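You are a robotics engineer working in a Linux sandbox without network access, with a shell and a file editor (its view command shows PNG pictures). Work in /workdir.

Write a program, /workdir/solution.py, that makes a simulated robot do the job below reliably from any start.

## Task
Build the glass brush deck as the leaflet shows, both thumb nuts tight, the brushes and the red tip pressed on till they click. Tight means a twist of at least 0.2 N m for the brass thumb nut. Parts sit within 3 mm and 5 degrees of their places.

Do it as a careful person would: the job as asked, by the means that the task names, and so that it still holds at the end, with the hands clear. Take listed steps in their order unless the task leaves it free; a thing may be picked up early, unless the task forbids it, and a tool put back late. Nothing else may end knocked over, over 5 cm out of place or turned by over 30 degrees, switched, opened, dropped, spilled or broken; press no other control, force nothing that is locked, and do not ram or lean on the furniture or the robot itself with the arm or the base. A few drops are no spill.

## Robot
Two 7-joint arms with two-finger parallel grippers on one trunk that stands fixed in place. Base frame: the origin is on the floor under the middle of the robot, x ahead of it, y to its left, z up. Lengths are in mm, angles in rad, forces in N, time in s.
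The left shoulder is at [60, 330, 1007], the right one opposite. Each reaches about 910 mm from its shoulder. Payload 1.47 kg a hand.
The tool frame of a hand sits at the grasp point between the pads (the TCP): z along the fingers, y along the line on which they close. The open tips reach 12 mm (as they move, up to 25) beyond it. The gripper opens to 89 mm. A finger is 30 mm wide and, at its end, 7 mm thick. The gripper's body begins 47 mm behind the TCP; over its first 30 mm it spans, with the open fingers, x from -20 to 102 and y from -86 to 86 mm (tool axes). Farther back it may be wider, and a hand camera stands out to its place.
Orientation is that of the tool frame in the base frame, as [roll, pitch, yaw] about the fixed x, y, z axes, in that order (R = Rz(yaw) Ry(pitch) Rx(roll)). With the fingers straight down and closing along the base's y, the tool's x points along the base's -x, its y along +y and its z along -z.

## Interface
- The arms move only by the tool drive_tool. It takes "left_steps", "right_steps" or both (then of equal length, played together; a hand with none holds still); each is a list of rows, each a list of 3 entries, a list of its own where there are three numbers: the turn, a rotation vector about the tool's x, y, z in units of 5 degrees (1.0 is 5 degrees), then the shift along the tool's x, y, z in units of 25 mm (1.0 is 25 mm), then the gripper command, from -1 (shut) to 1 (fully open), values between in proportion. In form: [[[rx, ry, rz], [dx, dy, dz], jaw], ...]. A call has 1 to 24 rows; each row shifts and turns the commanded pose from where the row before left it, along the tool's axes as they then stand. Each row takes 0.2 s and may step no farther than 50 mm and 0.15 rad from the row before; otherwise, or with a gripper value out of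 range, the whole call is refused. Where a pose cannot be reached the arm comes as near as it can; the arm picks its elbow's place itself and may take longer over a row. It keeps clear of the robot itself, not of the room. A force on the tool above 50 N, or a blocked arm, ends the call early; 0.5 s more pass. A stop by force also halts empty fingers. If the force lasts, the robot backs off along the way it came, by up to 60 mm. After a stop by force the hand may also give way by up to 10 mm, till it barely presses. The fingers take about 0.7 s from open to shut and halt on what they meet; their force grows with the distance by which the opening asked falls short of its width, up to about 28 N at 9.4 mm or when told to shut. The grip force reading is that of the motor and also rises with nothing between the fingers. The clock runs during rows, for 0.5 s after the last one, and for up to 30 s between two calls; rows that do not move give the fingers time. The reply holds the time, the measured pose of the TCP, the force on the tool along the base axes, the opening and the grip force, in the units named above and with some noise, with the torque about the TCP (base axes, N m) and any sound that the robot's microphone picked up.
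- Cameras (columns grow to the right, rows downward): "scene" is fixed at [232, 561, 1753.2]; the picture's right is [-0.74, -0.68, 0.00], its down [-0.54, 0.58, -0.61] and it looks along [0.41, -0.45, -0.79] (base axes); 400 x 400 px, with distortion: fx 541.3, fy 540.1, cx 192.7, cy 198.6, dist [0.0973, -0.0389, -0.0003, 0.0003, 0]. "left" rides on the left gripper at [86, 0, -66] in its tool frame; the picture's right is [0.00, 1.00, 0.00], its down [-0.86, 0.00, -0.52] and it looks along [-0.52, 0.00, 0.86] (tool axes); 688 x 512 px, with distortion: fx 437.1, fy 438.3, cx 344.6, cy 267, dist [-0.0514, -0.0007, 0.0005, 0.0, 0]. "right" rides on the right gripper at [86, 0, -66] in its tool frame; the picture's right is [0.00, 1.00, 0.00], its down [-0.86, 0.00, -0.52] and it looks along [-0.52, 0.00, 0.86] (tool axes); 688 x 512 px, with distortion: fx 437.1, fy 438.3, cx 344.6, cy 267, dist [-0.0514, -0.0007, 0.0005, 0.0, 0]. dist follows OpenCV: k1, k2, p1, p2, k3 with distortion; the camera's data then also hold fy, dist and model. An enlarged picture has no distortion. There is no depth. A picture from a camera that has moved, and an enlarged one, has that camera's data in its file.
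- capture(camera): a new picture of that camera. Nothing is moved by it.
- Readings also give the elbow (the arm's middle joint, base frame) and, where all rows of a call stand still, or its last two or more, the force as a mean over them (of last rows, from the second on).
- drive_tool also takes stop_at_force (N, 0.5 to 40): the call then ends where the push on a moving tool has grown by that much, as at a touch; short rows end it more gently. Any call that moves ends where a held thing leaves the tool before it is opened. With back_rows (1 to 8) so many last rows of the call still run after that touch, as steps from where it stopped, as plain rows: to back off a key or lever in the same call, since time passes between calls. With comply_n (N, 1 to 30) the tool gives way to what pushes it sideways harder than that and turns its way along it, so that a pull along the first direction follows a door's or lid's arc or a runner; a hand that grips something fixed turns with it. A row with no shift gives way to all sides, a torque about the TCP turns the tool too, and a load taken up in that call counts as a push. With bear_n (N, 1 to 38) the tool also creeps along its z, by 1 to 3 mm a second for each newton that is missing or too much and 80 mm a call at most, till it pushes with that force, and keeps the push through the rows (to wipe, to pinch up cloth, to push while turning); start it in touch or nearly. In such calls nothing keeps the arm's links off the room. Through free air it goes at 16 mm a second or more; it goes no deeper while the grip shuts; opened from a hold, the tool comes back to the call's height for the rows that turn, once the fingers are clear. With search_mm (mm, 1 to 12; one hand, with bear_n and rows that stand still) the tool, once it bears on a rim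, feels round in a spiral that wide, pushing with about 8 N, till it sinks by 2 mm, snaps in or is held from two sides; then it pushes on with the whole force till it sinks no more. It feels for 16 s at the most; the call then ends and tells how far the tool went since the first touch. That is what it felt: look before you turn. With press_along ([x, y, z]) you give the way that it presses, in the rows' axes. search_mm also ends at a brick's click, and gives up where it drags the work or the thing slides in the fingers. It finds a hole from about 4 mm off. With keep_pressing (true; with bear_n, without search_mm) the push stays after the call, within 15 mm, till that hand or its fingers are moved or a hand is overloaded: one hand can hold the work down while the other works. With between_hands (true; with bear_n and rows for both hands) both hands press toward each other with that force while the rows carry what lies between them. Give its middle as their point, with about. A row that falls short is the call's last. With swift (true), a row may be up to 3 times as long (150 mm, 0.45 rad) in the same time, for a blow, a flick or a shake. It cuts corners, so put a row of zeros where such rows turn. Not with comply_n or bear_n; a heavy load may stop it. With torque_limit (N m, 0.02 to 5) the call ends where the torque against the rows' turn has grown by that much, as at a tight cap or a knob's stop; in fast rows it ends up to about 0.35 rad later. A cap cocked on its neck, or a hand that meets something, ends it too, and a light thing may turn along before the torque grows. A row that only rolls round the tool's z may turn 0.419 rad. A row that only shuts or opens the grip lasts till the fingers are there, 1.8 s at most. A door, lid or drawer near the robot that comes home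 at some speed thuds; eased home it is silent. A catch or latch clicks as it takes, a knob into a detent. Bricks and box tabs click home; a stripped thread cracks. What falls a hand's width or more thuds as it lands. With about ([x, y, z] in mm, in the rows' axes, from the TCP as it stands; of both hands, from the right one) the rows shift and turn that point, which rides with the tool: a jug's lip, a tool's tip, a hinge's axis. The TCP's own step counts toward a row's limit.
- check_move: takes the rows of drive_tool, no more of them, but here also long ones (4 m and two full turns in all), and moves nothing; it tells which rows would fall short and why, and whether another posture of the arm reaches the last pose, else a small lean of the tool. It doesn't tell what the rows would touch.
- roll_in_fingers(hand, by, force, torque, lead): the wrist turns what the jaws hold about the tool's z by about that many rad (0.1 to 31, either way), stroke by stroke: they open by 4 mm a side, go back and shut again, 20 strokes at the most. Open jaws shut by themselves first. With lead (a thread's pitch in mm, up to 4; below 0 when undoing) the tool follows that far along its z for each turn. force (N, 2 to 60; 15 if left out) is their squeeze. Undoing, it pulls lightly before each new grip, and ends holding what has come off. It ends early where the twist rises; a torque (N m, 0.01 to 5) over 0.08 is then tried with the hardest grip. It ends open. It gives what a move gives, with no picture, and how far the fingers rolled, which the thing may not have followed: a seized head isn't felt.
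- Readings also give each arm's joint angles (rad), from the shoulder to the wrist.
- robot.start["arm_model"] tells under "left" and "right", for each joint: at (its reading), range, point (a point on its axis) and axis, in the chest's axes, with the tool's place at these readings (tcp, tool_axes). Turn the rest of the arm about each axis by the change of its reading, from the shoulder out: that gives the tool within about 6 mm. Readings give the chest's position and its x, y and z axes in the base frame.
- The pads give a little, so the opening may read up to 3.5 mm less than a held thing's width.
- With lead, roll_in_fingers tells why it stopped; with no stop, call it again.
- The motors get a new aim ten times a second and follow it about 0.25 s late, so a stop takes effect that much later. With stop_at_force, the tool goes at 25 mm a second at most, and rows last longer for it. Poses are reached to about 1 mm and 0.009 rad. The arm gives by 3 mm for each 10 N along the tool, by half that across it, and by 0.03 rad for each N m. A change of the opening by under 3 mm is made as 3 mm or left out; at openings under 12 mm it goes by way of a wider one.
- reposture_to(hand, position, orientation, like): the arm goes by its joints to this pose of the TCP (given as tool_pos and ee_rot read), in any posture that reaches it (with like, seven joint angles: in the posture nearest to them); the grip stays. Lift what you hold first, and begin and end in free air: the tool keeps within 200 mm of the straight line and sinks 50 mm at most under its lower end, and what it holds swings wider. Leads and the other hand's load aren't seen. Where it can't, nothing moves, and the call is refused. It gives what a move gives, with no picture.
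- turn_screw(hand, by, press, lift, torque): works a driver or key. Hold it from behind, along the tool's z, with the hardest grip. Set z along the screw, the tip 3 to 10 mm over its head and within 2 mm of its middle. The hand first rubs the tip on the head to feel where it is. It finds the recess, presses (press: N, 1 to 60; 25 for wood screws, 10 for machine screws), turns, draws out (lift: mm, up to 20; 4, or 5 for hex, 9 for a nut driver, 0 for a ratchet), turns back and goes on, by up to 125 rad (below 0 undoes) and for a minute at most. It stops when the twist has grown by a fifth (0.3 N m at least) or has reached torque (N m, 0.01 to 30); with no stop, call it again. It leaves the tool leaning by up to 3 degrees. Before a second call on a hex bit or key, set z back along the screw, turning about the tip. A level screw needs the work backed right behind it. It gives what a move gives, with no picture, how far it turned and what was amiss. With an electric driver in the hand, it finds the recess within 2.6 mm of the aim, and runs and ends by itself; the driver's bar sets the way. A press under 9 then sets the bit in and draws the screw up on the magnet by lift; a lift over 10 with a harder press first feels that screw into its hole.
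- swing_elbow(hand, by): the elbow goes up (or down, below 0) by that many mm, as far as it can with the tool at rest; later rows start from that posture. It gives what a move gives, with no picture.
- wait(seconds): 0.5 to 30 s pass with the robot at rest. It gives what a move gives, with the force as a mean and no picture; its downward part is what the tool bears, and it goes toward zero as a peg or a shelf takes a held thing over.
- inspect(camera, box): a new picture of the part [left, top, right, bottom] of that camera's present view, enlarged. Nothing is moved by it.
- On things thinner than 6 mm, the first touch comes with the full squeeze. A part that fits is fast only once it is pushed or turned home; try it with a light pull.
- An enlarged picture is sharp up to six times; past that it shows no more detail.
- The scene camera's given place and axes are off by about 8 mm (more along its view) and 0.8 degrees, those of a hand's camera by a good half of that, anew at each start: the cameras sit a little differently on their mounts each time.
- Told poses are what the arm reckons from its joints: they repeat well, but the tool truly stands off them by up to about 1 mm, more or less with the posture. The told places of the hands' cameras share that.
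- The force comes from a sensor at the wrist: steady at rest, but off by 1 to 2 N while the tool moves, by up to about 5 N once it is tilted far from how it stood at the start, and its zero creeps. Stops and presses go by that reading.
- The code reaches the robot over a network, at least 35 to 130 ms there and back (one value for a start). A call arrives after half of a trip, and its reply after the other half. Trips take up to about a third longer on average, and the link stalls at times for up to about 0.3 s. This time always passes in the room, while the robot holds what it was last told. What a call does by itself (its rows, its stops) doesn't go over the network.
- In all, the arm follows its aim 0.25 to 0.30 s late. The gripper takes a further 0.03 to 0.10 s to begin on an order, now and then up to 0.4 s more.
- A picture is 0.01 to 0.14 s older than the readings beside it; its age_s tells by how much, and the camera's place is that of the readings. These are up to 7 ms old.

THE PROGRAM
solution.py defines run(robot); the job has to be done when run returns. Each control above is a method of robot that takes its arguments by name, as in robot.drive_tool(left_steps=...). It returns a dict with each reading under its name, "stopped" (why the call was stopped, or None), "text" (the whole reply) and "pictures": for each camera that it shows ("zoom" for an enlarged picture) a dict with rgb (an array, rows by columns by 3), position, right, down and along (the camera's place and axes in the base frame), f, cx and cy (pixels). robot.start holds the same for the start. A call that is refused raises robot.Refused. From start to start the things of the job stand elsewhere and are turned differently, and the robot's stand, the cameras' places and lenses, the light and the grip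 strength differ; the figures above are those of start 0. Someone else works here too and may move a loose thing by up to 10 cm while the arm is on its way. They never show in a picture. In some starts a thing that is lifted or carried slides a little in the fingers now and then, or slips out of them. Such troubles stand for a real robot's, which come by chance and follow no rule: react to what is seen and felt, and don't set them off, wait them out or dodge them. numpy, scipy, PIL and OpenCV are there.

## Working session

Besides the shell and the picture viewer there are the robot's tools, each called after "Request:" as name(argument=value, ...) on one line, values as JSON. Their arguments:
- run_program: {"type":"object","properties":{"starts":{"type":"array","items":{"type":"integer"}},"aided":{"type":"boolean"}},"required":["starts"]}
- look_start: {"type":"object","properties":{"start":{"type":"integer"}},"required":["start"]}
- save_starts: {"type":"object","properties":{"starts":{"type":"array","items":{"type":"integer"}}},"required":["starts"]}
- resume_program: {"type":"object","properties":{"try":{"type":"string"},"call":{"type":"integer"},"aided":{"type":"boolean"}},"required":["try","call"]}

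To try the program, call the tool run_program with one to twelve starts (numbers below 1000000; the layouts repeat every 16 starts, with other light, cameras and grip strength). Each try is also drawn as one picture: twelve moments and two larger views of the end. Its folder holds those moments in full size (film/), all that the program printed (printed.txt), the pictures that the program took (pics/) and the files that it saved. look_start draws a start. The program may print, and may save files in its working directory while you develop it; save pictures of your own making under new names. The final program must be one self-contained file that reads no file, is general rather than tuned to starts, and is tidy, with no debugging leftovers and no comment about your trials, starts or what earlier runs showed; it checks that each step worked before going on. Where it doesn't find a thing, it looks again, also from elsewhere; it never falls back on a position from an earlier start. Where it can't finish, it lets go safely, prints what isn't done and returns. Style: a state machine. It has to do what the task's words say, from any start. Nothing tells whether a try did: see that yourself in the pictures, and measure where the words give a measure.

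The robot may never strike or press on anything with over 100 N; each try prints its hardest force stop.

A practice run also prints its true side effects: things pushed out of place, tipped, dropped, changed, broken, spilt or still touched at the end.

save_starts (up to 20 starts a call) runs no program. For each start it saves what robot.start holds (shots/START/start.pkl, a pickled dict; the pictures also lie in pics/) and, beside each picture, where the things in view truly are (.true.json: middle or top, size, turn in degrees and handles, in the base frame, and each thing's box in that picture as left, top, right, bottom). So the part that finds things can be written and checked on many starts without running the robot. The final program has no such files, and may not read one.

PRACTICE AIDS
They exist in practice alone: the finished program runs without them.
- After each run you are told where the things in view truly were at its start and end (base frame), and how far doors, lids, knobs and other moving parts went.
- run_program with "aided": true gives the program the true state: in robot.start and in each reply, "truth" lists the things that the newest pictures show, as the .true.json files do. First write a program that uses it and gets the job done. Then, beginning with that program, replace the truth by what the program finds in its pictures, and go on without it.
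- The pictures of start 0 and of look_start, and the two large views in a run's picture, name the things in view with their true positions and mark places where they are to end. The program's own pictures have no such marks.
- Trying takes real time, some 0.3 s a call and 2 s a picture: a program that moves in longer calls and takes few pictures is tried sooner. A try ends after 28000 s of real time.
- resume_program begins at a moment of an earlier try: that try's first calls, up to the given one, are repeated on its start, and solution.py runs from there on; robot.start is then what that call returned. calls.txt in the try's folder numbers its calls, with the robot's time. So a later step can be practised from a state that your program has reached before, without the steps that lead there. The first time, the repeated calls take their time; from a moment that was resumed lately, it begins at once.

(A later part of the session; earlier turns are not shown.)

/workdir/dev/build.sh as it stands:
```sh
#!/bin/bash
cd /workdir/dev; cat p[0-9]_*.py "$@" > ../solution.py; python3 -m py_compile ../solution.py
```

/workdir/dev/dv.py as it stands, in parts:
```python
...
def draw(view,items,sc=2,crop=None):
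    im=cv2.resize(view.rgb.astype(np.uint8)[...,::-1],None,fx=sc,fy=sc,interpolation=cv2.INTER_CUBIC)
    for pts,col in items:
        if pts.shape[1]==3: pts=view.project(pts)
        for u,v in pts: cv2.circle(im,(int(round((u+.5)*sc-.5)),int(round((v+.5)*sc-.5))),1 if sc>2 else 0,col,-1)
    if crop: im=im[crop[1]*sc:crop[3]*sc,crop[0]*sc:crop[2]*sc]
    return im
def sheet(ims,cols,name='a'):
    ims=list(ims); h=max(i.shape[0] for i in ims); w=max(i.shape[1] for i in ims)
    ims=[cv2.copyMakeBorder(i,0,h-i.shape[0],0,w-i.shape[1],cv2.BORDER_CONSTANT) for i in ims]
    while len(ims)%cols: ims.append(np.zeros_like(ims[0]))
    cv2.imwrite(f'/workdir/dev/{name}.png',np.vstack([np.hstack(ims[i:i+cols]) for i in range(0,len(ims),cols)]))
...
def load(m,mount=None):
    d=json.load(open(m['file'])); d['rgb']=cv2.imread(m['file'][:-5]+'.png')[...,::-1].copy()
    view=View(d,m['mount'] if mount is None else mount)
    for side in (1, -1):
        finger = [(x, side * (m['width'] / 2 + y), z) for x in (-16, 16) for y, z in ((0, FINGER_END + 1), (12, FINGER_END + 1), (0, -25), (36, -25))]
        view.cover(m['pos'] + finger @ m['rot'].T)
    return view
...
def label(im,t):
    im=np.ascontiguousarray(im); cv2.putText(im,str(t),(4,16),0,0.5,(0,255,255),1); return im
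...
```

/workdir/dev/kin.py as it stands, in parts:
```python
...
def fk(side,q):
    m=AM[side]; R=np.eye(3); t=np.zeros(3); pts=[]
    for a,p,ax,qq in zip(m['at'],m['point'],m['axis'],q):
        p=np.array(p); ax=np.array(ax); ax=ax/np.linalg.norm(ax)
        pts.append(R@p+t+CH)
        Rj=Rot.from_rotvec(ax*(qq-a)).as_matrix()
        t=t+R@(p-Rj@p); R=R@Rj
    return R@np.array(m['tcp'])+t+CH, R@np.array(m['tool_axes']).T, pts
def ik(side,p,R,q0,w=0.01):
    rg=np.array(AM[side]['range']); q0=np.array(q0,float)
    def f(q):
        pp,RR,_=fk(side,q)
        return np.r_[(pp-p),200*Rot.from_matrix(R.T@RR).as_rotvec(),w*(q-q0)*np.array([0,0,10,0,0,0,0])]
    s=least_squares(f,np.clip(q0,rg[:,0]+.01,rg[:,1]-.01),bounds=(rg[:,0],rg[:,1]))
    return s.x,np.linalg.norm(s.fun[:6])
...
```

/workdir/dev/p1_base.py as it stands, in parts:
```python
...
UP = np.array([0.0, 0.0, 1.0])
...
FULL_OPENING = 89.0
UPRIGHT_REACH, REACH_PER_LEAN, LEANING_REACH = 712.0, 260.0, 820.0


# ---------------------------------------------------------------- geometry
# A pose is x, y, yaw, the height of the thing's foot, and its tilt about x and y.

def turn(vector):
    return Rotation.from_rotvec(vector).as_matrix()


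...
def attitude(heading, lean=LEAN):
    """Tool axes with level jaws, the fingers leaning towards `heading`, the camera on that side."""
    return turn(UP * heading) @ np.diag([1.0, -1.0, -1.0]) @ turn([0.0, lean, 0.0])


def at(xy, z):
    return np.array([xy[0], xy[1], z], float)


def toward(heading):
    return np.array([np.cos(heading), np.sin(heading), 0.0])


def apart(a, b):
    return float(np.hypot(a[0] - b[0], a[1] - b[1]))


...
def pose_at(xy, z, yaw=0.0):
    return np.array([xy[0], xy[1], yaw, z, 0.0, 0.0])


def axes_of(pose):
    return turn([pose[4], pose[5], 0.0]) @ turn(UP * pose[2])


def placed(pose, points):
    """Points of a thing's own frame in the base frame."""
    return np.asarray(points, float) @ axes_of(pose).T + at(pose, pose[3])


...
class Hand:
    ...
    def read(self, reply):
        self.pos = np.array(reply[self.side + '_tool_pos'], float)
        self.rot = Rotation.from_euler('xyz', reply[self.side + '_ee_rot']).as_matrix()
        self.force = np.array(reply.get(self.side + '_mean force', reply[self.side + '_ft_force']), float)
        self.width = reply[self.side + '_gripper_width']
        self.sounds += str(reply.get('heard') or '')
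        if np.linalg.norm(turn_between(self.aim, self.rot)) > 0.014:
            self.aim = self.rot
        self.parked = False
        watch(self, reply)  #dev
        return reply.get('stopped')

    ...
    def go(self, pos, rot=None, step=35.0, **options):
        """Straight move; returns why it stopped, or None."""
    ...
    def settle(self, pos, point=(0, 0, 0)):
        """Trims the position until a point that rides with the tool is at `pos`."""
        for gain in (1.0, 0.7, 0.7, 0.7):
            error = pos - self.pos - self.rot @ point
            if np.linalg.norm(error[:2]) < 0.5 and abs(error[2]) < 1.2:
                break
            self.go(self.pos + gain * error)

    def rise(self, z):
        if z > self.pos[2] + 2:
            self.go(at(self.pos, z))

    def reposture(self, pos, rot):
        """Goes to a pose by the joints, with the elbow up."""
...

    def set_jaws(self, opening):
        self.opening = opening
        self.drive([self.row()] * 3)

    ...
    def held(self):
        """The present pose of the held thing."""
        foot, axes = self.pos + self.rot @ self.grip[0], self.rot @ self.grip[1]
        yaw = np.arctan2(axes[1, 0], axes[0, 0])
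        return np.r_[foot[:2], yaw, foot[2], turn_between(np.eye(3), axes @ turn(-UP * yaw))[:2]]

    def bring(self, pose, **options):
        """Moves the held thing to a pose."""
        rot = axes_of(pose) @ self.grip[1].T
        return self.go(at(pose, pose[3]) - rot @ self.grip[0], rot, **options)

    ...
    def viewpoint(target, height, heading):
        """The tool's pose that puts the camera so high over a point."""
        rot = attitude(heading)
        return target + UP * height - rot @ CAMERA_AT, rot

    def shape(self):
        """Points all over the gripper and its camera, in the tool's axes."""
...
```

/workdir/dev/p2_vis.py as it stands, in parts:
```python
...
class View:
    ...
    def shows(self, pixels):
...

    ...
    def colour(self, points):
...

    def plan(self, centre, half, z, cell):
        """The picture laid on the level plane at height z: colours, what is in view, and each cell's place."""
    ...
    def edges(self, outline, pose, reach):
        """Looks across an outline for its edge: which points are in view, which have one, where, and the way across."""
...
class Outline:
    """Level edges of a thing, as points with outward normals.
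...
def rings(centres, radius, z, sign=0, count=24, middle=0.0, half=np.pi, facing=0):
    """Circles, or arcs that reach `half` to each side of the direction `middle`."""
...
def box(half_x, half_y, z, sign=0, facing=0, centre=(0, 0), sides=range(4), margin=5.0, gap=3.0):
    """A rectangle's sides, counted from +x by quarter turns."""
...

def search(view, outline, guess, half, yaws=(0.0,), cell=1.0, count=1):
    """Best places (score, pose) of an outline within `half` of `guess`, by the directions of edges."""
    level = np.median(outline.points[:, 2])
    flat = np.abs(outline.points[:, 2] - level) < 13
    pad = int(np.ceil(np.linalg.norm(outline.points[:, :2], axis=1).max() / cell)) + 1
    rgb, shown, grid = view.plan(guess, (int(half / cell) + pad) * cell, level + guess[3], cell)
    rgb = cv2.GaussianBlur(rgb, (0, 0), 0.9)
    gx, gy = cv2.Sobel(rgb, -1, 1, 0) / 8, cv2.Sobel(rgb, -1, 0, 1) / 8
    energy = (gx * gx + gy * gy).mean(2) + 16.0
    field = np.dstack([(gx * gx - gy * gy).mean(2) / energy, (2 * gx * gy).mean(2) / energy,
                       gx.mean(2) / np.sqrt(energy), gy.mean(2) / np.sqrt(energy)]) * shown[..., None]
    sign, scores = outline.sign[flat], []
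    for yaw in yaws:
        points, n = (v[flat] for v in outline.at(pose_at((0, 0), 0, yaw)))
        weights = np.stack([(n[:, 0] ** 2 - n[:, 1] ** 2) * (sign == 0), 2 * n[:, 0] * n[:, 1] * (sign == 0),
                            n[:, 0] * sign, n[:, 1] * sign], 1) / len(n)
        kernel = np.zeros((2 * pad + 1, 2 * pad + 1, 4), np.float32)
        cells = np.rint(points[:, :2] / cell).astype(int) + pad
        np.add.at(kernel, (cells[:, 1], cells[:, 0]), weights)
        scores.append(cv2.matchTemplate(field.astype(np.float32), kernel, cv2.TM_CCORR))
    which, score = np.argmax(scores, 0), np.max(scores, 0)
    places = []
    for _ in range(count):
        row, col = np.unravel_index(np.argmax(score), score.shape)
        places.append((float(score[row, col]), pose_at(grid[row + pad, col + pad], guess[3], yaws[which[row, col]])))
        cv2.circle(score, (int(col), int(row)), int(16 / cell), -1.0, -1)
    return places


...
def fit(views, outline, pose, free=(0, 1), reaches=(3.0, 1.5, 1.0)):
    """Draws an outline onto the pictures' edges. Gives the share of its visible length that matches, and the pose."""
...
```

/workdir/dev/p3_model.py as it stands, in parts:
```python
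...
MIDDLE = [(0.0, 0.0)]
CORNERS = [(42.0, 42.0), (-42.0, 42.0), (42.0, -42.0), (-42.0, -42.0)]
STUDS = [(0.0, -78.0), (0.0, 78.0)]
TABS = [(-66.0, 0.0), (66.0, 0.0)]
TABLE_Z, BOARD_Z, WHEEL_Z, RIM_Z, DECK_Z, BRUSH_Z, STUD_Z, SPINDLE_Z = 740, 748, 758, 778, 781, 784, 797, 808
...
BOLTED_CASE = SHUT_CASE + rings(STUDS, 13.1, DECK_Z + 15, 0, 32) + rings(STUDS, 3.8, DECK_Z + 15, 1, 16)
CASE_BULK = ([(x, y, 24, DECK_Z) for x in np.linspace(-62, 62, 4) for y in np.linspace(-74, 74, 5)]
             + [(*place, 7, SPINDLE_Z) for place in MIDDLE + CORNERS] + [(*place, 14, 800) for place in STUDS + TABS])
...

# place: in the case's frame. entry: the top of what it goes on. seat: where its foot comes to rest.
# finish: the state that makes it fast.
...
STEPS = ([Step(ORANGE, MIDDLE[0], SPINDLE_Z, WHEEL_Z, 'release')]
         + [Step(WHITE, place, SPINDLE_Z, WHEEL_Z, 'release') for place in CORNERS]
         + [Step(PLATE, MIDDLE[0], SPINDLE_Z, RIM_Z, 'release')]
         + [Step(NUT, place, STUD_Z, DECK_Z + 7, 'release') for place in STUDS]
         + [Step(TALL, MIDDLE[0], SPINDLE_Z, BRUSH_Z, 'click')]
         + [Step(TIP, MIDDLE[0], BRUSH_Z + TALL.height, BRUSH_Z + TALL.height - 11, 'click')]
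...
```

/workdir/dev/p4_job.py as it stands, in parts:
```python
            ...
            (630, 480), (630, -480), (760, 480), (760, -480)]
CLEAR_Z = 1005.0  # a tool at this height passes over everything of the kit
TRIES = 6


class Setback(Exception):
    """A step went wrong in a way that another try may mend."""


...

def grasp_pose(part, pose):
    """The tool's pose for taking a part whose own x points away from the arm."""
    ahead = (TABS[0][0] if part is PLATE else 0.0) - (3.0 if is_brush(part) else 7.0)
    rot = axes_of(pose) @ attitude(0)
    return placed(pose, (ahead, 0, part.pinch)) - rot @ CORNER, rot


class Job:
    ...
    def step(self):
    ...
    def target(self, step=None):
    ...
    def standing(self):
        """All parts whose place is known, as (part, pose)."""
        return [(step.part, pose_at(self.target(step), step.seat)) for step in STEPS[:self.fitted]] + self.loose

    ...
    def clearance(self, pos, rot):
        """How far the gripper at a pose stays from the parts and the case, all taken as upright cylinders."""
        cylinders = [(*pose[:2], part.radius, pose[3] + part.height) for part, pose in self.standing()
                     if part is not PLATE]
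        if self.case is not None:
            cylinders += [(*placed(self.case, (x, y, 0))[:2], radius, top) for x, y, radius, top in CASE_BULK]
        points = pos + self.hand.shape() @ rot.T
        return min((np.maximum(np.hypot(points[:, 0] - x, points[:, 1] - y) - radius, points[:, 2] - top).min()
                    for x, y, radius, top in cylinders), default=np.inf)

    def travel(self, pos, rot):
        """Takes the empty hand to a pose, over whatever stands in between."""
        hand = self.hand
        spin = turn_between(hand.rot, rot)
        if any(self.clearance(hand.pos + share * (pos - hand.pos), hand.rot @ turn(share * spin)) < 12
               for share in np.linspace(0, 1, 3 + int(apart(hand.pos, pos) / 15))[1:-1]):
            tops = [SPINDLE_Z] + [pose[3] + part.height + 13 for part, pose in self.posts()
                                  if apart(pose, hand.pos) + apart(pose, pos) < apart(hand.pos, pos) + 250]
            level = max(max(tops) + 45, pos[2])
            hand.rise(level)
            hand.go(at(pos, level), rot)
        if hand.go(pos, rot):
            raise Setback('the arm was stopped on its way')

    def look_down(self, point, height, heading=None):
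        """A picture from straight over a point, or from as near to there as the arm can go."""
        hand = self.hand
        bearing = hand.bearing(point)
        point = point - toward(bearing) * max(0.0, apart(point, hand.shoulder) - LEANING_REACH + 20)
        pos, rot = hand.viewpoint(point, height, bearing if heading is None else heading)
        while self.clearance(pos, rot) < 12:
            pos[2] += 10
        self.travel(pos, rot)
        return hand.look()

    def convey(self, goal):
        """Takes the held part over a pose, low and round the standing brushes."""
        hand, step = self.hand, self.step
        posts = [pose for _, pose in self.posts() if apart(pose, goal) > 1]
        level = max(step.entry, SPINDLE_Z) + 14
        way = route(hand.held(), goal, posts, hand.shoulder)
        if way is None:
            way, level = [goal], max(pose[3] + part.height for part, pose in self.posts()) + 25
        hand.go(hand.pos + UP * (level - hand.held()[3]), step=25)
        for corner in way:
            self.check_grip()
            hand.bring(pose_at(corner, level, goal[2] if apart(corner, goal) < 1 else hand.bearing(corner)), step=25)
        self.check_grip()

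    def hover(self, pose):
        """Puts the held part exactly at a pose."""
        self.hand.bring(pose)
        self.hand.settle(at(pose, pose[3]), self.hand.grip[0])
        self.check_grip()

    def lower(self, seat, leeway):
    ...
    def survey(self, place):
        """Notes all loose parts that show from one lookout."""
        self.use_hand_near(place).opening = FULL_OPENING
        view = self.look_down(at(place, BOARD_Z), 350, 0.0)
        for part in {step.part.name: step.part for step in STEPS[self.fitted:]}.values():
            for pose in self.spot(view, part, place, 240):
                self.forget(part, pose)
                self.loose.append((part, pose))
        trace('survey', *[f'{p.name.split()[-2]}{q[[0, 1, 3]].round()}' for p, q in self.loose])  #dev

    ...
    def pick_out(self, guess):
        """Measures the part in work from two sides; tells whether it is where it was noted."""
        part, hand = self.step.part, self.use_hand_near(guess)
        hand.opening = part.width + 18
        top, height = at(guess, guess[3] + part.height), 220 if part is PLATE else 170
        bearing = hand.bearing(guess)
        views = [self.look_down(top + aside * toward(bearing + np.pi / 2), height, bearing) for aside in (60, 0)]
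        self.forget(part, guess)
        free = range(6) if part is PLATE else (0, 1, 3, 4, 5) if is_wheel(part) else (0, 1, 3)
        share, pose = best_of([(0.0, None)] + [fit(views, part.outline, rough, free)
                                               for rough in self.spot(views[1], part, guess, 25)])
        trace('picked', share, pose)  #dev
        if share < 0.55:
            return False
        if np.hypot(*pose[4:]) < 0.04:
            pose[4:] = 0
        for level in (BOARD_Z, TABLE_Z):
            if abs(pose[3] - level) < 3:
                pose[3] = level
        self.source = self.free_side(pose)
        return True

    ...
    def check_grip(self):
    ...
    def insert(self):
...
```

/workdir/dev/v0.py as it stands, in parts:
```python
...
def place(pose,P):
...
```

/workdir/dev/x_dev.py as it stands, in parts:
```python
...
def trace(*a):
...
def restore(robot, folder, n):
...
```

```bash
cd /workdir; python3 - <<'E'
import glob,re,collections
import numpy as np
d=collections.defaultdict(list)
for f in sorted(glob.glob('/workdir/runs/*/log.txt')):
    for l in open(f):
        m=re.search(r'\[(\d+)insert\] lower \[(.*?)\] (\S+)',l)
        if m:
            v=np.array(m.group(2).split(),float); k=int(m.group(1)); d[k].append((round(v[3]-float(m.group(3)),1),f.split('/')[-2]))
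for k in sorted(d):
    a=np.array([x[0] for x in d[k]]); med=np.median(a)
    print(k,len(a),med,[x for x in d[k] if abs(x[0]-med)>1.5])
E
grep -h "left the tool" runs/*/log.txt | cut -c1-120; grep -h "fell\|thud" runs/*/log.txt | cut -c1-160 | head
```

```text
0 29 0.0 [(np.float64(3.0), '035_start49')]
1 29 0.0 []
2 30 0.0 [(np.float64(46.8), '035_start50')]
3 33 0.1 [(np.float64(49.8), '035_start48'), (np.float64(49.8), '035_start48'), (np.float64(40.5), '035_start48'), (np.float64(40.6), '035_start48'), (np.float64(5.2), '035_start49')]
4 28 0.0 []
5 29 0.6 [(np.float64(27.9), '038_start45'), (np.float64(28.5), '038_start45'), (np.float64(3.0), '038_start45')]
6 39 -0.4 [(np.float64(8.4), '029_start19'), (np.float64(8.4), '029_start19'), (np.float64(7.4), '030_start26'), (np.float64(6.9), '030_start36'), (np.float64(6.9), '033_start38'), (np.float64(6.9), '033_start38'), (np.float64(7.2), '035_start39'), (np.float64(7.2), '035_start39'), (np.float64(6.9), '035_start43'), (np.float64(3.7), '035_start46'), (np.float64(6.0), '035_start49'), (np.float64(8.7), '038_start45'), (np.float64(8.3), '038_start45')]
7 39 -0.5 [(np.float64(8.1), '030_start27'), (np.float64(8.2), '030_start27'), (np.float64(8.4), '030_start28'), (np.float64(8.3), '030_start28'), (np.float64(6.7), '030_start30'), (np.float64(7.5), '033_start38'), (np.float64(7.1), '033_start38'), (np.float64(6.9), '035_start43'), (np.float64(7.3), '035_start43'), (np.float64(-2.6), '035_start43'), (np.float64(9.8), '035_start46'), (np.float64(8.7), '035_start46'), (np.float64(7.6), '035_start50')]
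8 27 0.8 [(np.float64(6.0), '030_start33')]
9 26 1.1 []
10 26 0.9 []
11 26 0.9 []
12 26 0.7 []
13 27 1.0 [(np.float64(-2.5), '030_start36'), (np.float64(2.6), '035_start46')]
878 #362 [12release] !! right [748.6 -79.8 927.7] 33.90 {'stopped': 'stopped in row 3 (right hand): the held thing left 
810 #329 [10release] !! right [747.9 -14.4 933.5] 33.60 {'stopped': 'stopped in row 3 (right hand): the held thing left 
516 #251 [7carry] !! right [ 568.4 -386.7  853.7] 0.00 {'stopped': 'stopped in row 4 (right hand): the held thing left t
787 #343 [9release] !! right [702.  -24.  967.3] 44.40 {'stopped': 'stopped in row 3 (right hand): the held thing left t
197 #158 [4carry] !! left [649.5 371.9 861.1] 0.00 {'stopped': 'stopped in row 4 (left hand): the held thing left the to
159 #112 [2carry] !! left [577.8 249.4 860.9] 0.00 {'stopped': 'stopped in row 4 (left hand): the held thing left the to
276 #201 [5carry] !! left [686.5 177.9 856.9] 0.00 {'stopped': 'stopped in row 5 (left hand): the held thing left the to
92 #62 [0carry] !! left [651.6 295.9 861.9] 0.00 {'stopped': 'stopped in row 4 (left hand): the held thing left the tool
198 #150 [3carry] !! left [574.8 340.2 859.8] 0.00 {'stopped': 'stopped in row 4 (left hand): the held thing left the to
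139 #103 [2carry] !! left [571.  242.6 861.8] 0.00 {'stopped': 'stopped in row 4 (left hand): the held thing left the to
209 #167 [9] !! right [ 556.8 -202.6  855.6] 41.60 {'heard': 'thud, thud'}
211 #168 [9] !! right [ 555.5 -202.4 1001. ] 41.60 {'heard': 'thud, thud'}
```

```bash
cd /workdir/dev; python3 - <<'E'
s=open('p1_base.py').read()
s=s.replace("""        self.width = reply[self.side + '_gripper_width']
""","""        self.width = reply[self.side + '_gripper_width']
        self.twist = np.abs(reply[self.side + '_joint angles'])[[2, 4]].max()  # of the upper arm or the forearm
""")
s=s.replace("""        \"\"\"Trims the position until a point that rides with the tool is at `pos`.\"\"\"
        for gain in (1.0, 0.7, 0.7, 0.7):
            error = pos - self.pos - self.rot @ point
            if np.linalg.norm(error[:2]) < 0.5 and abs(error[2]) < 1.2:
                break
            self.go(self.pos + gain * error)
""","""        \"\"\"Trims the position until a point that rides with the tool is at `pos`.\"\"\"
        for gain in (1.0, 0.7, 0.7, 0.7):
            error = pos - self.pos - self.rot @ point
            if np.linalg.norm(error[:2]) < 0.5 and abs(error[2]) < 1.2:
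                return
            self.go(self.pos + gain * error)
        if apart(pos, self.pos + self.rot @ point) > 2.5:
            raise Setback('the arm falls short')
""")
s=s.replace("""UPRIGHT_REACH, REACH_PER_LEAN, LEANING_REACH = 712.0, 260.0, 820.0
""","""UPRIGHT_REACH, REACH_PER_LEAN, LEANING_REACH = 712.0, 260.0, 820.0
CLEAR_Z = 1005.0  # a tool at this height passes over everything of the kit


class Setback(Exception):
    \"\"\"A step went wrong in a way that another try may mend.\"\"\"
""")
s=s.replace("""    def set_jaws(self, opening):
""","""    def swing_towards(self, pos, rot):
        \"\"\"Goes by the joints to a high pose from which `pos` lies straight ahead.\"\"\"
        self.rise(CLEAR_Z)
        reach = np.clip(apart(pos, self.shoulder) - 60, 480, 620)
        self.reposture(at(self.shoulder, CLEAR_Z) + reach * toward(self.bearing(pos)), rot)

    def set_jaws(self, opening):
""")
open('p1_base.py','w').write(s)

s=open('p4_job.py').read()
s=s.replace("""CLEAR_Z = 1005.0  # a tool at this height passes over everything of the kit
TRIES = 6


class Setback(Exception):
    \"\"\"A step went wrong in a way that another try may mend.\"\"\"
""","""TRIES = 6
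""")
s=s.replace("""    def look_down(self, point, height, heading=None):
        \"\"\"A picture from straight over a point, or from as near to there as the arm can go.\"\"\"
        hand = self.hand
        bearing = hand.bearing(point)
        point = point - toward(bearing) * max(0.0, apart(point, hand.shoulder) - LEANING_REACH + 20)
        pos, rot = hand.viewpoint(point, height, bearing if heading is None else heading)
        while self.clearance(pos, rot) < 12:
            pos[2] += 10
        self.travel(pos, rot)
""","""    def look_down(self, point, height, afresh=False):
        \"\"\"A picture from straight over a point, or from as near to there as the arm can go.\"\"\"
        hand = self.hand
        bearing = hand.bearing(point)
        point = point - toward(bearing) * max(0.0, apart(point, hand.shoulder) - LEANING_REACH + 20)
        pos, rot = hand.viewpoint(point, height, bearing)
        while self.clearance(pos, rot) < 12:
            pos[2] += 10
        if afresh or hand.twist > 1.3:
            hand.swing_towards(pos, rot)
        self.travel(pos, rot)
""")
s=s.replace("view = self.look_down(at(place, BOARD_Z), 350, 0.0)","view = self.look_down(at(place, BOARD_Z), 350)")
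s=s.replace("""        bearing = hand.bearing(guess)
        views = [self.look_down(top + aside * toward(bearing + np.pi / 2), height, bearing) for aside in (60, 0)]
""","""        aside = 60 * toward(hand.bearing(guess) + np.pi / 2)
        views = [self.look_down(top + aside, height, afresh=True), self.look_down(top, height)]
""")
s=s.replace("""            hand.bring(pose_at(corner, level, goal[2] if apart(corner, goal) < 1 else hand.bearing(corner)), step=25)
        self.check_grip()
""","""            hand.bring(pose_at(corner, level, goal[2] if apart(corner, goal) < 1 else hand.bearing(corner)), step=25)
        self.check_grip()
        if hand.twist > 1.8:
            trace('untwist', hand.twist)  #dev
            hand.rise(CLEAR_Z + step.part.height)
            hand.reposture(hand.pos, hand.aim)
            hand.bring(pose_at(goal, level, goal[2]))
            self.check_grip()
""")
open('p4_job.py','w').write(s)
E
python3 - <<'E'
import sys; sys.path.insert(0,'/workdir/dev')
from kin import *
def Rz(a): return Rot.from_rotvec([0,0,a]).as_matrix()
def tool(az,lean): return Rz(az)@np.diag([1.,-1,-1])@Rot.from_rotvec([0,lean,0]).as_matrix()
for z in (780,850,1005,1030,1110,1140):
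  for lean,hd in ((0.545,0),(0,1.57),(-0.45,0),(-0.45,1.57),(-0.45,2.7)):
    for r in range(900,400,-10):
        q,e=ik('right',np.array([60+r,-330,z]),tool(hd,lean),[0,0.6,0,1.3,0,1,-hd])
        if e<1: break
    p=np.array([r,0,z-1007])-228*tool(hd,lean)[:,2]
    print(z,lean,hd,r,int(np.linalg.norm(p)),end=' | ')
  print()
for x in (580,620,680):
    for lean in (1.0,1.15,1.3):
        q,e=ik('right',np.array([x,-330,775]),tool(0,lean),[0,0.3,0,2.3,0,-0.5,0]); print(x,lean,q.round(2),round(e,1),fk('right',q)[2][5].round())
E
```

```text
780 0.545 0 840 722 | 780 0 1.57 720 720 | 780 -0.45 0 610 709 | 780 -0.45 1.57 710 717 | 780 -0.45 2.7 810 721 | 
850 0.545 0 840 722 | 850 0 1.57 720 723 | 850 -0.45 0 600 700 | 850 -0.45 1.57 710 718 | 850 -0.45 2.7 810 723 | 
1005 0.545 0 820 727 | 1005 0 1.57 670 707 | 1005 -0.45 0 550 680 | 1005 -0.45 1.57 670 707 | 1005 -0.45 2.7 780 720 | 
1030 0.545 0 810 725 | 1030 0 1.57 660 706 | 1030 -0.45 0 540 678 | 1030 -0.45 1.57 660 705 | 1030 -0.45 2.7 770 718 | 
1110 0.545 0 780 725 | 1110 0 1.57 620 702 | 1110 -0.45 0 500 673 | 1110 -0.45 1.57 620 699 | 1110 -0.45 2.7 740 720 | 
1140 0.545 0 760 720 | 1140 0 1.57 600 700 | 1140 -0.45 0 480 670 | 1140 -0.45 1.57 610 704 | 1140 -0.45 2.7 720 716 | 
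580 1.0 [-0.    0.72 -0.    2.54 -0.   -1.11  0.  ] 0.0 [ 331. -330.  844.]
580 1.15 [-0.    0.86 -0.    2.48 -0.   -1.35  0.  ] 0.0 [ 324. -330.  807.]
580 1.3 [-0.    1.01 -0.    2.4  -0.   -1.56  0.  ] 0.0 [ 322. -330.  768.]
620 1.0 [-0.    0.74 -0.    2.41 -0.   -1.01  0.  ] 0.0 [ 371. -330.  844.]
620 1.15 [-0.    0.87 -0.    2.36 -0.   -1.24  0.  ] 0.0 [ 364. -330.  807.]
620 1.3 [-0.    1.01 -0.    2.28 -0.   -1.45  0.  ] 0.0 [ 362. -330.  768.]
680 1.0 [-0.    0.8  -0.    2.2  -0.   -0.86  0.  ] 0.0 [ 431. -330.  844.]
680 1.15 [-0.    0.92 -0.    2.16 -0.   -1.09  0.  ] 0.0 [ 424. -330.  807.]
680 1.3 [-0.    1.04 -0.    2.08 -0.   -1.29  0.  ] 0.0 [ 422. -330.  768.]
```

```bash
cd /workdir/dev; python3 - <<'E'
s=open('p1_base.py').read()
s=s.replace("""        reach = np.clip(apart(pos, self.shoulder) - 60, 480, 620)
        self.reposture(at(self.shoulder, CLEAR_Z) + reach * toward(self.bearing(pos)), rot)
""","""        ahead = toward(self.bearing(pos))
        reach = min(max(apart(pos, self.shoulder) - 40, 470), 540 + WRIST * rot[:, 2] @ ahead)
        self.reposture(at(self.shoulder, CLEAR_Z) + reach * ahead, rot)

    def reaches(self, pos, rot):
        return np.linalg.norm(pos - WRIST * rot[:, 2] - at(self.shoulder, CLEAR_Z)) < WRIST_REACH
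""")
s=s.replace("""UPRIGHT_REACH, REACH_PER_LEAN, LEANING_REACH = 712.0, 260.0, 820.0
""","""UPRIGHT_REACH, REACH_PER_LEAN, LEANING_REACH = 712.0, 260.0, 820.0
WRIST, WRIST_REACH = 228.0, 695.0  # the wrist lies so far behind the tool, and so far at most from the shoulder
""")
s=s.replace("""def placed(pose, points):""","""def pose_from(foot, axes, yaw=0.0):
    \"\"\"The pose of a turned part, whose own yaw does not matter.\"\"\"
    tilt = np.arccos(np.clip(axes[2, 2], -1, 1)) * toward(np.arctan2(axes[1, 2], axes[0, 2]) + np.pi / 2)
    return np.r_[foot[:2], yaw, foot[2], tilt[:2]]


def tilt_of(pose):
    return float(np.hypot(*pose[4:]))


def placed(pose, points):""")
open('p1_base.py','w').write(s)

s=open('p2_vis.py').read()
old=s[s.index("def search(view"):s.index("    rgb, shown, grid = view.plan")]
new='''def search(view, outline, guess, half, yaws=(0.0,), cell=1.0, count=1):
    """Best places (score, pose) of an outline within `half` of `guess`, by the directions of edges."""
    level = np.median(outline.points[:, 2])
    flat = np.abs(outline.points[:, 2] - level) < 13
    pad = int(np.ceil(np.linalg.norm(outline.points[:, :2], axis=1).max() / cell)) + 1
'''
open('p2_vis.py','w').write(s)
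E
cat > x20.py <<'E'

def run(robot):
    job = restore(robot, '035_start48', 103 if False else max(k for k in pickle.load(open('/workdir/runs/035_start48/snaps.pkl','rb')) if k <= 103))
    hand = job.hand; hand.grip = None; hand.read(robot.start); hand.opening = 80
    p = np.array([587, 251, 776.])
    for h, a in ((170, 0), (170, 60), (170, -60), (320, 0)):
        job.look_down(p + UP * 28 + a * toward(1.5), h)
E
./build.sh x_dev.py x20.py; python3 -c "
import pickle; print(sorted(pickle.load(open('/workdir/runs/035_start48/snaps.pkl','rb'))))"
```

```text
[0, 47, 53, 58, 61, 65, 69, 73, 78, 81, 87, 91, 97, 102, 103, 113, 117, 123, 133, 137, 142, 145, 151, 155, 159, 164, 167, 176, 195, 203, 211, 214, 216, 220, 246, 257, 285, 296, 324, 335, 363, 374, 402, 413, 441]
```

Request:
resume_program(try="035_start48", call=103)

```text
start 48: the program ran to its end; ended at 145 s after 8 calls; force stops 0; side effects: none; picture: runs/039_start48/film.png
truly, at the start (base frame, mm): brush deck case middle [731.0, -24.0, 774.0], turned -105.0 degrees; orange drive wheel middle [659.0, 280.0, 758.0], turned -94.0 degrees; white drive wheel middle [666.0, 369.0, 758.0], turned -94.0 degrees; white drive wheel middle [653.0, 191.0, 758.0], turned -94.0 degrees; white drive wheel middle [586.0, 330.0, 758.0], turned -94.0 degrees; white drive wheel middle [579.0, 242.0, 758.0], turned -94.0 degrees; deck plate middle [779.0, 271.0, 767.0], turned -94.0 degrees; tall black glass brush middle [732.0, -250.0, 814.0], turned -90.0 degrees; short blue glass brush middle [652.0, -208.0, 799.0], turned -90.0 degrees; short blue glass brush middle [653.0, -296.0, 799.0], turned -90.0 degrees; short blue glass brush middle [653.0, -384.0, 799.0], turned -90.0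 degrees; short blue glass brush middle [733.0, -340.0, 799.0], turned -90.0 degrees; red brush tip middle [573.0, -296.0, 760.0], turned -90.0 degrees; brass thumb nut middle [572.0, -226.0, 756.0], turned -90.0 degrees; brass thumb nut middle [573.0, -366.0, 756.0], turned -90.0 degrees
truly, at the end (base frame, mm): brush deck case middle [731.0, -24.0, 774.0], turned -105.0 degrees; orange drive wheel middle [732.0, -24.0, 768.0], turned -118.0 degrees; white drive wheel middle [666.0, 369.0, 758.0], turned -94.0 degrees; white drive wheel middle [783.0, 5.0, 768.0], turned -105.0 degrees; white drive wheel middle [586.0, 330.0, 758.0], turned -94.0 degrees; white drive wheel middle [587.0, 251.0, 776.0], turned 1.0 degrees; deck plate middle [779.0, 271.0, 767.0], turned -94.0 degrees; tall black glass brush middle [732.0, -250.0, 814.0], turned -90.0 degrees; short blue glass brush middle [652.0, -208.0, 799.0], turned -90.0 degrees; short blue glass brush middle [653.0, -296.0, 799.0], turned -90.0 degrees; short blue glass brush middle [653.0, -384.0, 799.0], turned -90.0 degrees; short blue glass brush middle [733.0, -340.0, 799.0], turned -90.0 degrees; red brush tip middle [573.0, -296.0, 760.0], turned -90.0 degrees; brass thumb nut middle [572.0, -226.0, 756.0], turned -90.0 degrees; brass thumb nut middle [573.0, -366.0, 756.0], turned -90.0 degrees; drive wheel board middle [709.0, 276.0, 748.0], turned -94.0 degrees
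```

```bash
cd /workdir/dev; cat > t18.py <<'E'
from dv import *
vs=views('039')
sheet([draw(load(m),[],2,(190,130,500,400)) for m in vs[:3]],3)
E
python3 t18.py
```

```text
(no output)
```

View /workdir/dev/a.png

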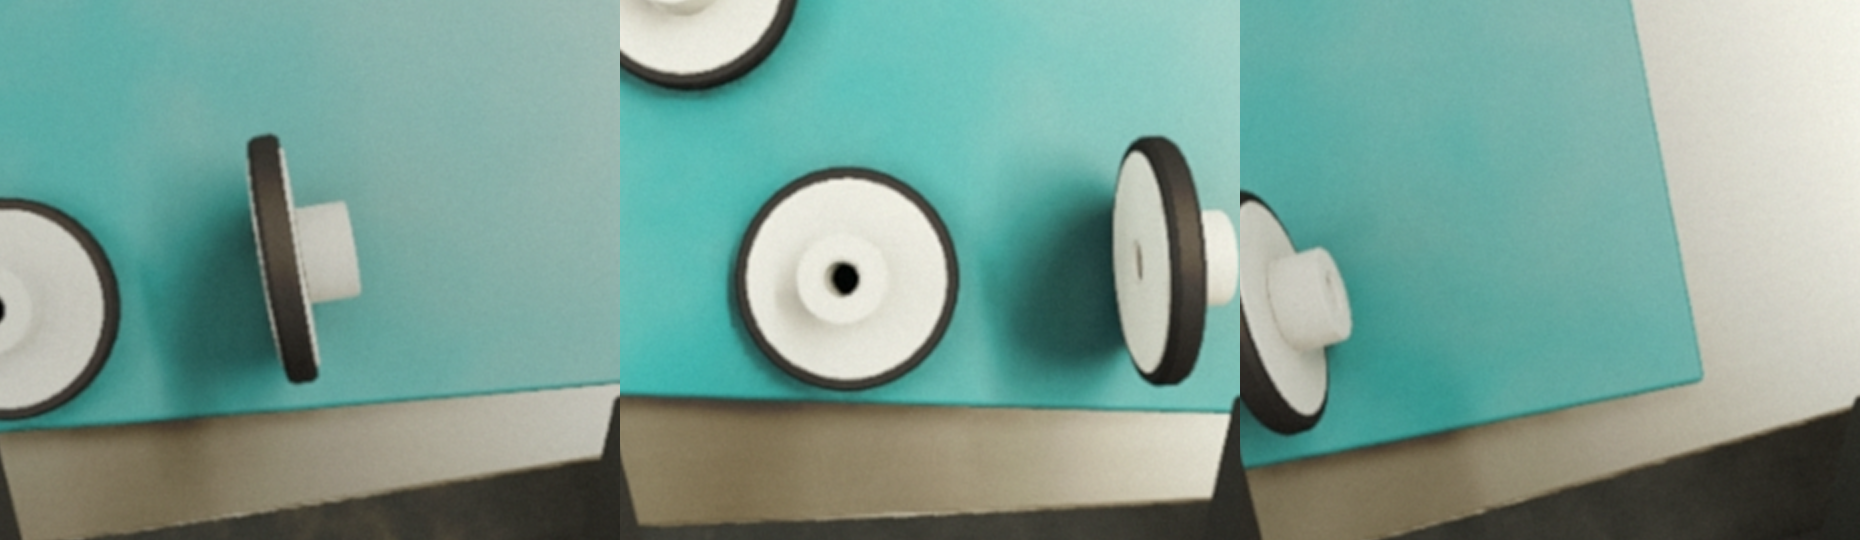

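```bash
cd /workdir/dev; python3 - <<'E'
s=open('p1_base.py').read()
old=s[s.index("def pose_from("):s.index("def tilt_of(")]
s=s.replace(old,'''def pose_from(foot, axes):
    tilt = np.arccos(np.clip(axes[2, 2], -1, 1)) * toward(np.arctan2(axes[1, 2], axes[0, 2]) + np.pi / 2)
    level = turn(-tilt) @ axes
    return np.r_[foot[:2], np.arctan2(level[1, 0], level[0, 0]), foot[2], tilt[:2]]


''')
old=s[s.index("        foot, axes = self.pos + self.rot @ self.grip[0]"):s.index("    def bring(")]
s=s.replace(old,"""        return pose_from(self.pos + self.rot @ self.grip[0], self.rot @ self.grip[1])

""")
open('p1_base.py','w').write(s)

s=open('p2_vis.py').read()
old=s[s.index("def search(view"):s.index("        kernel = np.zeros(")]
new='''def search(view, outline, guess, half, yaws=(0.0,), cell=1.0, count=1, depth=13.0):
    """Best places (score, pose) of an outline within `half` of `guess`, by the directions of edges."""
    level = np.median(outline.points[:, 2])
    flat = np.abs(outline.points[:, 2] - level) < depth
    level += guess[3]
    stencils = []
    for yaw in yaws:
        points, normals = (v[flat] for v in outline.at(pose_at(guess, guess[3], yaw)))
        rays = points - view.pos
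        stencils.append((view.pos + rays * (level - view.pos[2]) / rays[:, 2:] - at(guess, level), normals))
    pad = int(np.ceil(max(np.abs(points).max() for points, _ in stencils) / cell)) + 1
    rgb, shown, grid = view.plan(guess, (int(half / cell) + pad) * cell, level, cell)
    rgb = cv2.GaussianBlur(rgb, (0, 0), 0.9)
    gx, gy = cv2.Sobel(rgb, -1, 1, 0) / 8, cv2.Sobel(rgb, -1, 0, 1) / 8
    energy = (gx * gx + gy * gy).mean(2) + 16.0
    field = np.dstack([(gx * gx - gy * gy).mean(2) / energy, (2 * gx * gy).mean(2) / energy,
                       gx.mean(2) / np.sqrt(energy), gy.mean(2) / np.sqrt(energy)]) * shown[..., None]
    sign, scores = outline.sign[flat], []
    for points, n in stencils:
        weights = np.stack([(n[:, 0] ** 2 - n[:, 1] ** 2) * (sign == 0), 2 * n[:, 0] * n[:, 1] * (sign == 0),
                            n[:, 0] * sign, n[:, 1] * sign], 1) / len(n)
'''
s=s.replace(old,new)
open('p2_vis.py','w').write(s)

s=open('p3_model.py').read()
old=s[s.index("CASE_BULK = ("):s.index("# place: in the case's frame.")]
new='''
# What the gripper must keep off, as upright cylinders: x, y, radius, top.
CASE_BULK = ([(x, y, 3, RIM_Z) for x, y, _ in box(80, 92, 0, margin=0, gap=10).points]
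             + [(*place, 5, SPINDLE_Z) for place in MIDDLE + CORNERS] + [(*place, 9, STUD_Z) for place in STUDS])
PLATE_BULK = ([(x, y, 18, 3) for x in np.linspace(-56, 56, 5) for y in np.linspace(-74, 74, 6)]
              + [(*tab, 14, 22) for tab in TABS])

# A form is how a fallen part looks from above in one attitude. foot, axes: the part's own frame within it.
Form = namedtuple('Form', 'outline patch foot axes yaws')


def tipped(profile, circles, skin, tilt):
    """The form of a turned part with this profile, these edges and these coloured rings, each as (radius, height)."""
    radii, heights = np.transpose(profile)
    axes = turn([0.0, tilt, 0.0])
    foot = np.array([-np.sin(tilt) * heights[-1] / 2, 0, np.max(radii * np.sin(tilt) - heights * np.cos(tilt))])

    def in_sight(points):
        rays = points[:, None] + np.arange(3, 120, 1.5)[:, None] * axes[2]
        bounds = np.max([np.interp(rays[..., 2] + dz, heights, radii, 0, 0) for dz in (-0.4, 0.4)], 0)
        return np.all(np.hypot(rays[..., 0], rays[..., 1]) > bounds - 0.5, 1)

    def hoops(pairs):
        return [rings(MIDDLE, radius, z, count=int(12 + 2 * radius)) for radius, z in pairs]

    points = [hoop.points for hoop in hoops(circles)]
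    tangents = [np.cross(UP, hoop.normals) for hoop in hoops(circles)]
    for (r0, z0), (r1, z1) in zip(profile, profile[1:]):
        for side in (1, -1):
            flank = np.linspace((0, side * r0, z0), (0, side * r1, z1), int((z1 - z0) / 2) + 2)
            points.append(flank[1:-1])
            tangents.append(np.diff(flank, axis=0)[1:] / np.linalg.norm(flank[1] - flank[0]))
    points, normals = np.vstack(points), np.cross(np.vstack(tangents) @ axes.T, UP)
    spread = np.linalg.norm(normals, axis=1)
    keep = in_sight(points) & (spread > 0.45)
    patch = np.vstack([hoop.points for hoop in hoops(skin)])
    yaws = np.arange(0, 2 * np.pi, np.pi / 18) if np.sin(tilt) > 0.01 else (0.0,)
    return Form(Outline(points[keep] @ axes.T + foot, normals[keep] / spread[keep, None]),
                patch[in_sight(patch)] @ axes.T + foot, foot, axes, yaws)


# outline: as seen from above. in_hand: as seen between the jaws. patch: where its colour shows.
# pinch: height of the fingers' lowest edge over the foot. width: what the jaws read on it.
# waist, girth: the height and the width at which it is taken when it has fallen over.
Part = namedtuple('Part', 'name outline in_hand patch colour radius height pinch width forms waist girth')


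def is_white(r, g, b):
    return r < 1.4 * b and g < 1.3 * r


def wheel(name, colour):
    outline = rings(MIDDLE, 28.6, 7, 1, 48) + rings(MIDDLE, 25.4, 8, -1, 48) + rings(MIDDLE, 4.3, 19, 1, 20)
    profile = [(25.4, 0), (28.6, 1), (28.6, 7), (25.4, 8), (11, 8), (11, 20)]
    circles = [(4.3, 0), (25.4, 0), (28.6, 1), (28.6, 7), (25.4, 8), (11, 20), (4.3, 20)]
    forms = [tipped(profile, circles, [(18, 0), (18, 8), (11, 14)], tilt)
             for tilt in (0, 0.35, 0.7, 1.1, np.pi / 2, 2.1, 2.55, np.pi)]
    return Part(name, outline, outline, rings(MIDDLE, 20, 8).points, colour, 29, 20, 10, 22, forms, 4, 57)


def brush(name, colour, height):
    stem = rings(MIDDLE, 8.82, height - 1.5, -1, 40, facing=-1) + rings(MIDDLE, 9, height - 19, -1, 12, facing=1)
    lowest_bristles = rings(MIDDLE, 24.5, 21, 0, 32, 0, 0.9)
    return Part(name, stem, lowest_bristles, rings(MIDDLE, 15, height - 20).points, colour, 26, height, height - 15, 18,
                [], height - 9, 18)


NUT_OUTLINE = rings(MIDDLE, 13.1, 15, 0, 32) + rings(MIDDLE, 3.8, 15, 1, 16)
NUT_FORMS = [tipped([(8.5, 0), (8.5, 5), (13.1, 5), (13.1, 15)], [(3.8, 0), (8.5, 0), (13.1, 5), (13.1, 15), (3.8, 15)],
                    [(11, 5), (13.1, 10), (8.5, 15)], tilt) for tilt in (0, 0.4, 0.85, np.pi / 2, 2.6, np.pi)]
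TIP_FORMS = [tipped([(14, 0), (14, 12), (12.5, 17), (9, 20.5), (3, 23)], [(14, 0)], [(14, 6), (9, 20.5)], tilt)
             for tilt in (np.pi / 2, 1.9)]
PLATE_OUTLINE = box(74, 92, 3) + rings(MIDDLE + CORNERS, 4.5, 3, 1, 16) + rings(STUDS, 3.5, 3, 1, 12)
ORANGE = wheel('orange wheel', lambda r, g, b: r > 1.6 * b)
WHITE = wheel('white wheel', is_white)
PLATE = Part('deck plate', PLATE_OUTLINE, PLATE_OUTLINE, rings(MIDDLE, 19, 3).points,
             is_white, 118, 22, 5, 28, [], 0, 0)
NUT = Part('thumb nut', NUT_OUTLINE, NUT_OUTLINE, rings(MIDDLE, 8.5, 15).points,
           lambda r, g, b: 0.8 * g < r < 1.8 * g and r > 0.85 * b, 14, 15, 2.5, 26, NUT_FORMS, 10, 26)
TALL = brush('tall black brush', lambda r, g, b: max(r, g, b) < 130 and b < 1.5 * r, 131)
SHORT = brush('short blue brush', lambda r, g, b: b > 1.6 * r and b > 1.2 * g, 101)
TIP = Part('red tip', rings(MIDDLE, 14.1, 12, 0, 32),
           rings(MIDDLE, 13.9, 1, 0, 16, 0, 1.0) + rings(MIDDLE, 14.5, 14.5, 0, 16, np.pi, 1.0),
           rings(MIDDLE, 8.5, 18).points, lambda r, g, b: r > 1.8 * g and r > 1.8 * b, 15, 23, 4, 28, TIP_FORMS, 7, 28)

'''
s=s.replace(old,new)
open('p3_model.py','w').write(s)

s=open('p4_job.py').read()
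s=s.replace('''def grasp_pose(part, pose):''','''def fit_fallen(views, part, guess, half):
    """(evidence, pose) of the parts of one kind near `guess`, in any attitude; the best one for each place."""
    view, matches, places = views[-1], [], []
    for form in part.forms:
        hits = [hit for rise in (-4, 12, 28, 44) for hit in search(
            view, form.outline, pose_at(guess, BOARD_Z + rise), half, form.yaws, 1.3, 2, np.inf)]
        for score, pose in sorted(hits, key=lambda hit: -hit[0])[:4]:
            share, pose = fit(views, form.outline, pose, range(6), (3.5, 2.0, 1.2))
            trace('   form', np.arccos(form.axes[2, 2]), score, share, share * len(form.outline.points), pose) if share > 0.5 else 0  #dev
            if (share > 0.6 and tilt_of(pose) < 0.35 and TABLE_Z - 15 < pose[3] < SPINDLE_Z + 10
                    and part.colour(*view.colour(placed(pose, form.patch)))):
                matches.append(((share - 0.4) * len(form.outline.points),
                                pose_from(placed(pose, form.foot), axes_of(pose) @ form.axes)))
    for evidence, pose in sorted(matches, key=lambda match: -match[0]):
        if all(apart(middle(part, pose), middle(part, other)) > part.radius for _, other in places):
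            places.append((evidence, pose))
    return places


def middle(part, pose):
    return placed(pose, UP * part.height / 2)


def bulk(part, pose):
    """Upright cylinders (x, y, radius, top) that hold a part."""
    if part is PLATE:
        return [np.insert(placed(pose, (x, y, top)), 2, radius) for x, y, radius, top in PLATE_BULK]
    along, across = abs(np.cos(tilt_of(pose))), np.sin(tilt_of(pose))
    x, y, z = middle(part, pose)
    return [(x, y, max(part.radius, part.height / 2 * across), z + part.height / 2 * along + part.radius * across)]


def grasp_pose(part, pose):''')
old=s[s.index("        cylinders = [(*pose[:2], part.radius"):s.index("    def travel(")]
new='''        cylinders = [cylinder for part, pose in self.standing() for cylinder in bulk(part, pose)]
        if self.case is not None:
            cylinders += [(*placed(self.case, (x, y, 0))[:2], radius, top) for x, y, radius, top in CASE_BULK]
        x, y, radius, top = np.array(cylinders + [(0, 0, np.inf, TABLE_Z - 10)], float).T[..., None]
        points = pos + self.hand.shape() @ rot.T
        return np.maximum(np.hypot(points[:, 0] - x, points[:, 1] - y) - radius, points[:, 2] - top).min()

'''
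s=s.replace(old,new)
s=s.replace("""        return [(step.part, pose_at(self.target(step), step.seat)) for step in STEPS[:self.fitted]] + self.loose""",
"""        return [(step.part, pose_at(self.target(step), step.seat, self.case[2]))
                for step in STEPS[:self.fitted]] + self.loose""")
open('p4_job.py','w').write(s)
E
cat > t19.py <<'E'
from dv import *
import time, dv
def tr(*a): print(*[f'{x:.2f}' if isinstance(x,float) else x for x in a])
dv.trace=tr
ims=[]
for part in (WHITE,NUT,TIP):
  for f in part.forms:
    im=np.zeros((160,160,3),np.uint8)
    for p,n in zip(f.outline.points,f.outline.normals): cv2.line(im,tuple(int(v) for v in 80+2.4*p[:2]),tuple(int(v) for v in 80+2.4*(p[:2]+n[:2]*1.2)),(255,255,255))
    for p in f.patch: cv2.circle(im,tuple(int(v) for v in 80+2.4*p[:2]),1,(0,0,255))
    ims.append(label(im,len(f.outline.points)))
sheet(ims,8)
vs=[load(m) for m in views('039')]
t=time.time(); print(fit_fallen([vs[1],vs[0]],WHITE,(587,251),25)); print(time.time()-t)
t=time.time(); print(fit_fallen([vs[3]],WHITE,(600,290),70)); print(time.time()-t)
E
python3 t19.py
```

```text
   form 1.57 0.86 0.61 74.64 [585.88 250.87   4.73 747.83   0.02  -0.01]
[(25.841350210970457, array([585.43, 260.3 ,  -1.54, 776.62,   1.59,   0.04]))]
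6.118136167526245
   form 0.00 0.87 0.82 209.00 [584.22 329.    -0.02 751.86   0.01   0.03]
   form 0.00 0.87 0.82 209.00 [584.28 329.24   0.45 752.32   0.04   0.02]
   form 0.00 0.81 0.82 208.00 [584.23 329.    -0.02 751.86   0.01   0.03]
   form 0.00 0.80 0.81 206.00 [663.31 366.96  -0.03 752.05   0.01   0.02]
   form 0.35 0.82 0.58 130.00 [667.16 370.08   0.61 741.49   0.16  -0.2 ]
   form 0.35 0.79 0.66 148.00 [582.55 333.23   1.98 738.87   0.22   0.12]
   form 1.57 0.84 0.64 78.00 [585.03 249.69   4.73 747.86  -0.01   0.01]
   form 1.57 0.80 0.65 79.00 [584.31 249.83   4.72 748.63  -0.01   0.04]
   form 1.57 0.73 0.64 78.00 [585.26 249.67   4.73 747.92  -0.01   0.01]
   form 1.57 0.67 0.62 76.00 [735.76 230.4    3.28 613.78   1.18  -0.22]
   form 2.55 0.91 0.91 178.00 [578.4  328.68   0.62 735.29  -0.15   0.45]
   form 2.55 0.89 0.93 181.00 [578.84 328.12   0.74 735.3   -0.19   0.42]
   form 2.55 0.85 0.50 98.00 [655.44 355.3    2.88 772.36  -0.13  -0.19]
   form 3.14 0.90 0.79 174.00 [584.23 329.53   0.02 739.67   0.03   0.01]
   form 3.14 0.82 0.59 129.00 [581.38 326.59  -0.16 759.11   0.01   0.13]
[(107.39999999999999, array([584.22, 329.  ,  -0.02, 751.86,   0.01,   0.03])), (104.39999999999999, array([663.31, 366.96,  -0.03, 752.05,   0.01,   0.02])), (30.200000000000003, array([585.35, 260.  ,  -1.6 , 777.15,   1.57,   0.02]))]
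6.305176019668579
```

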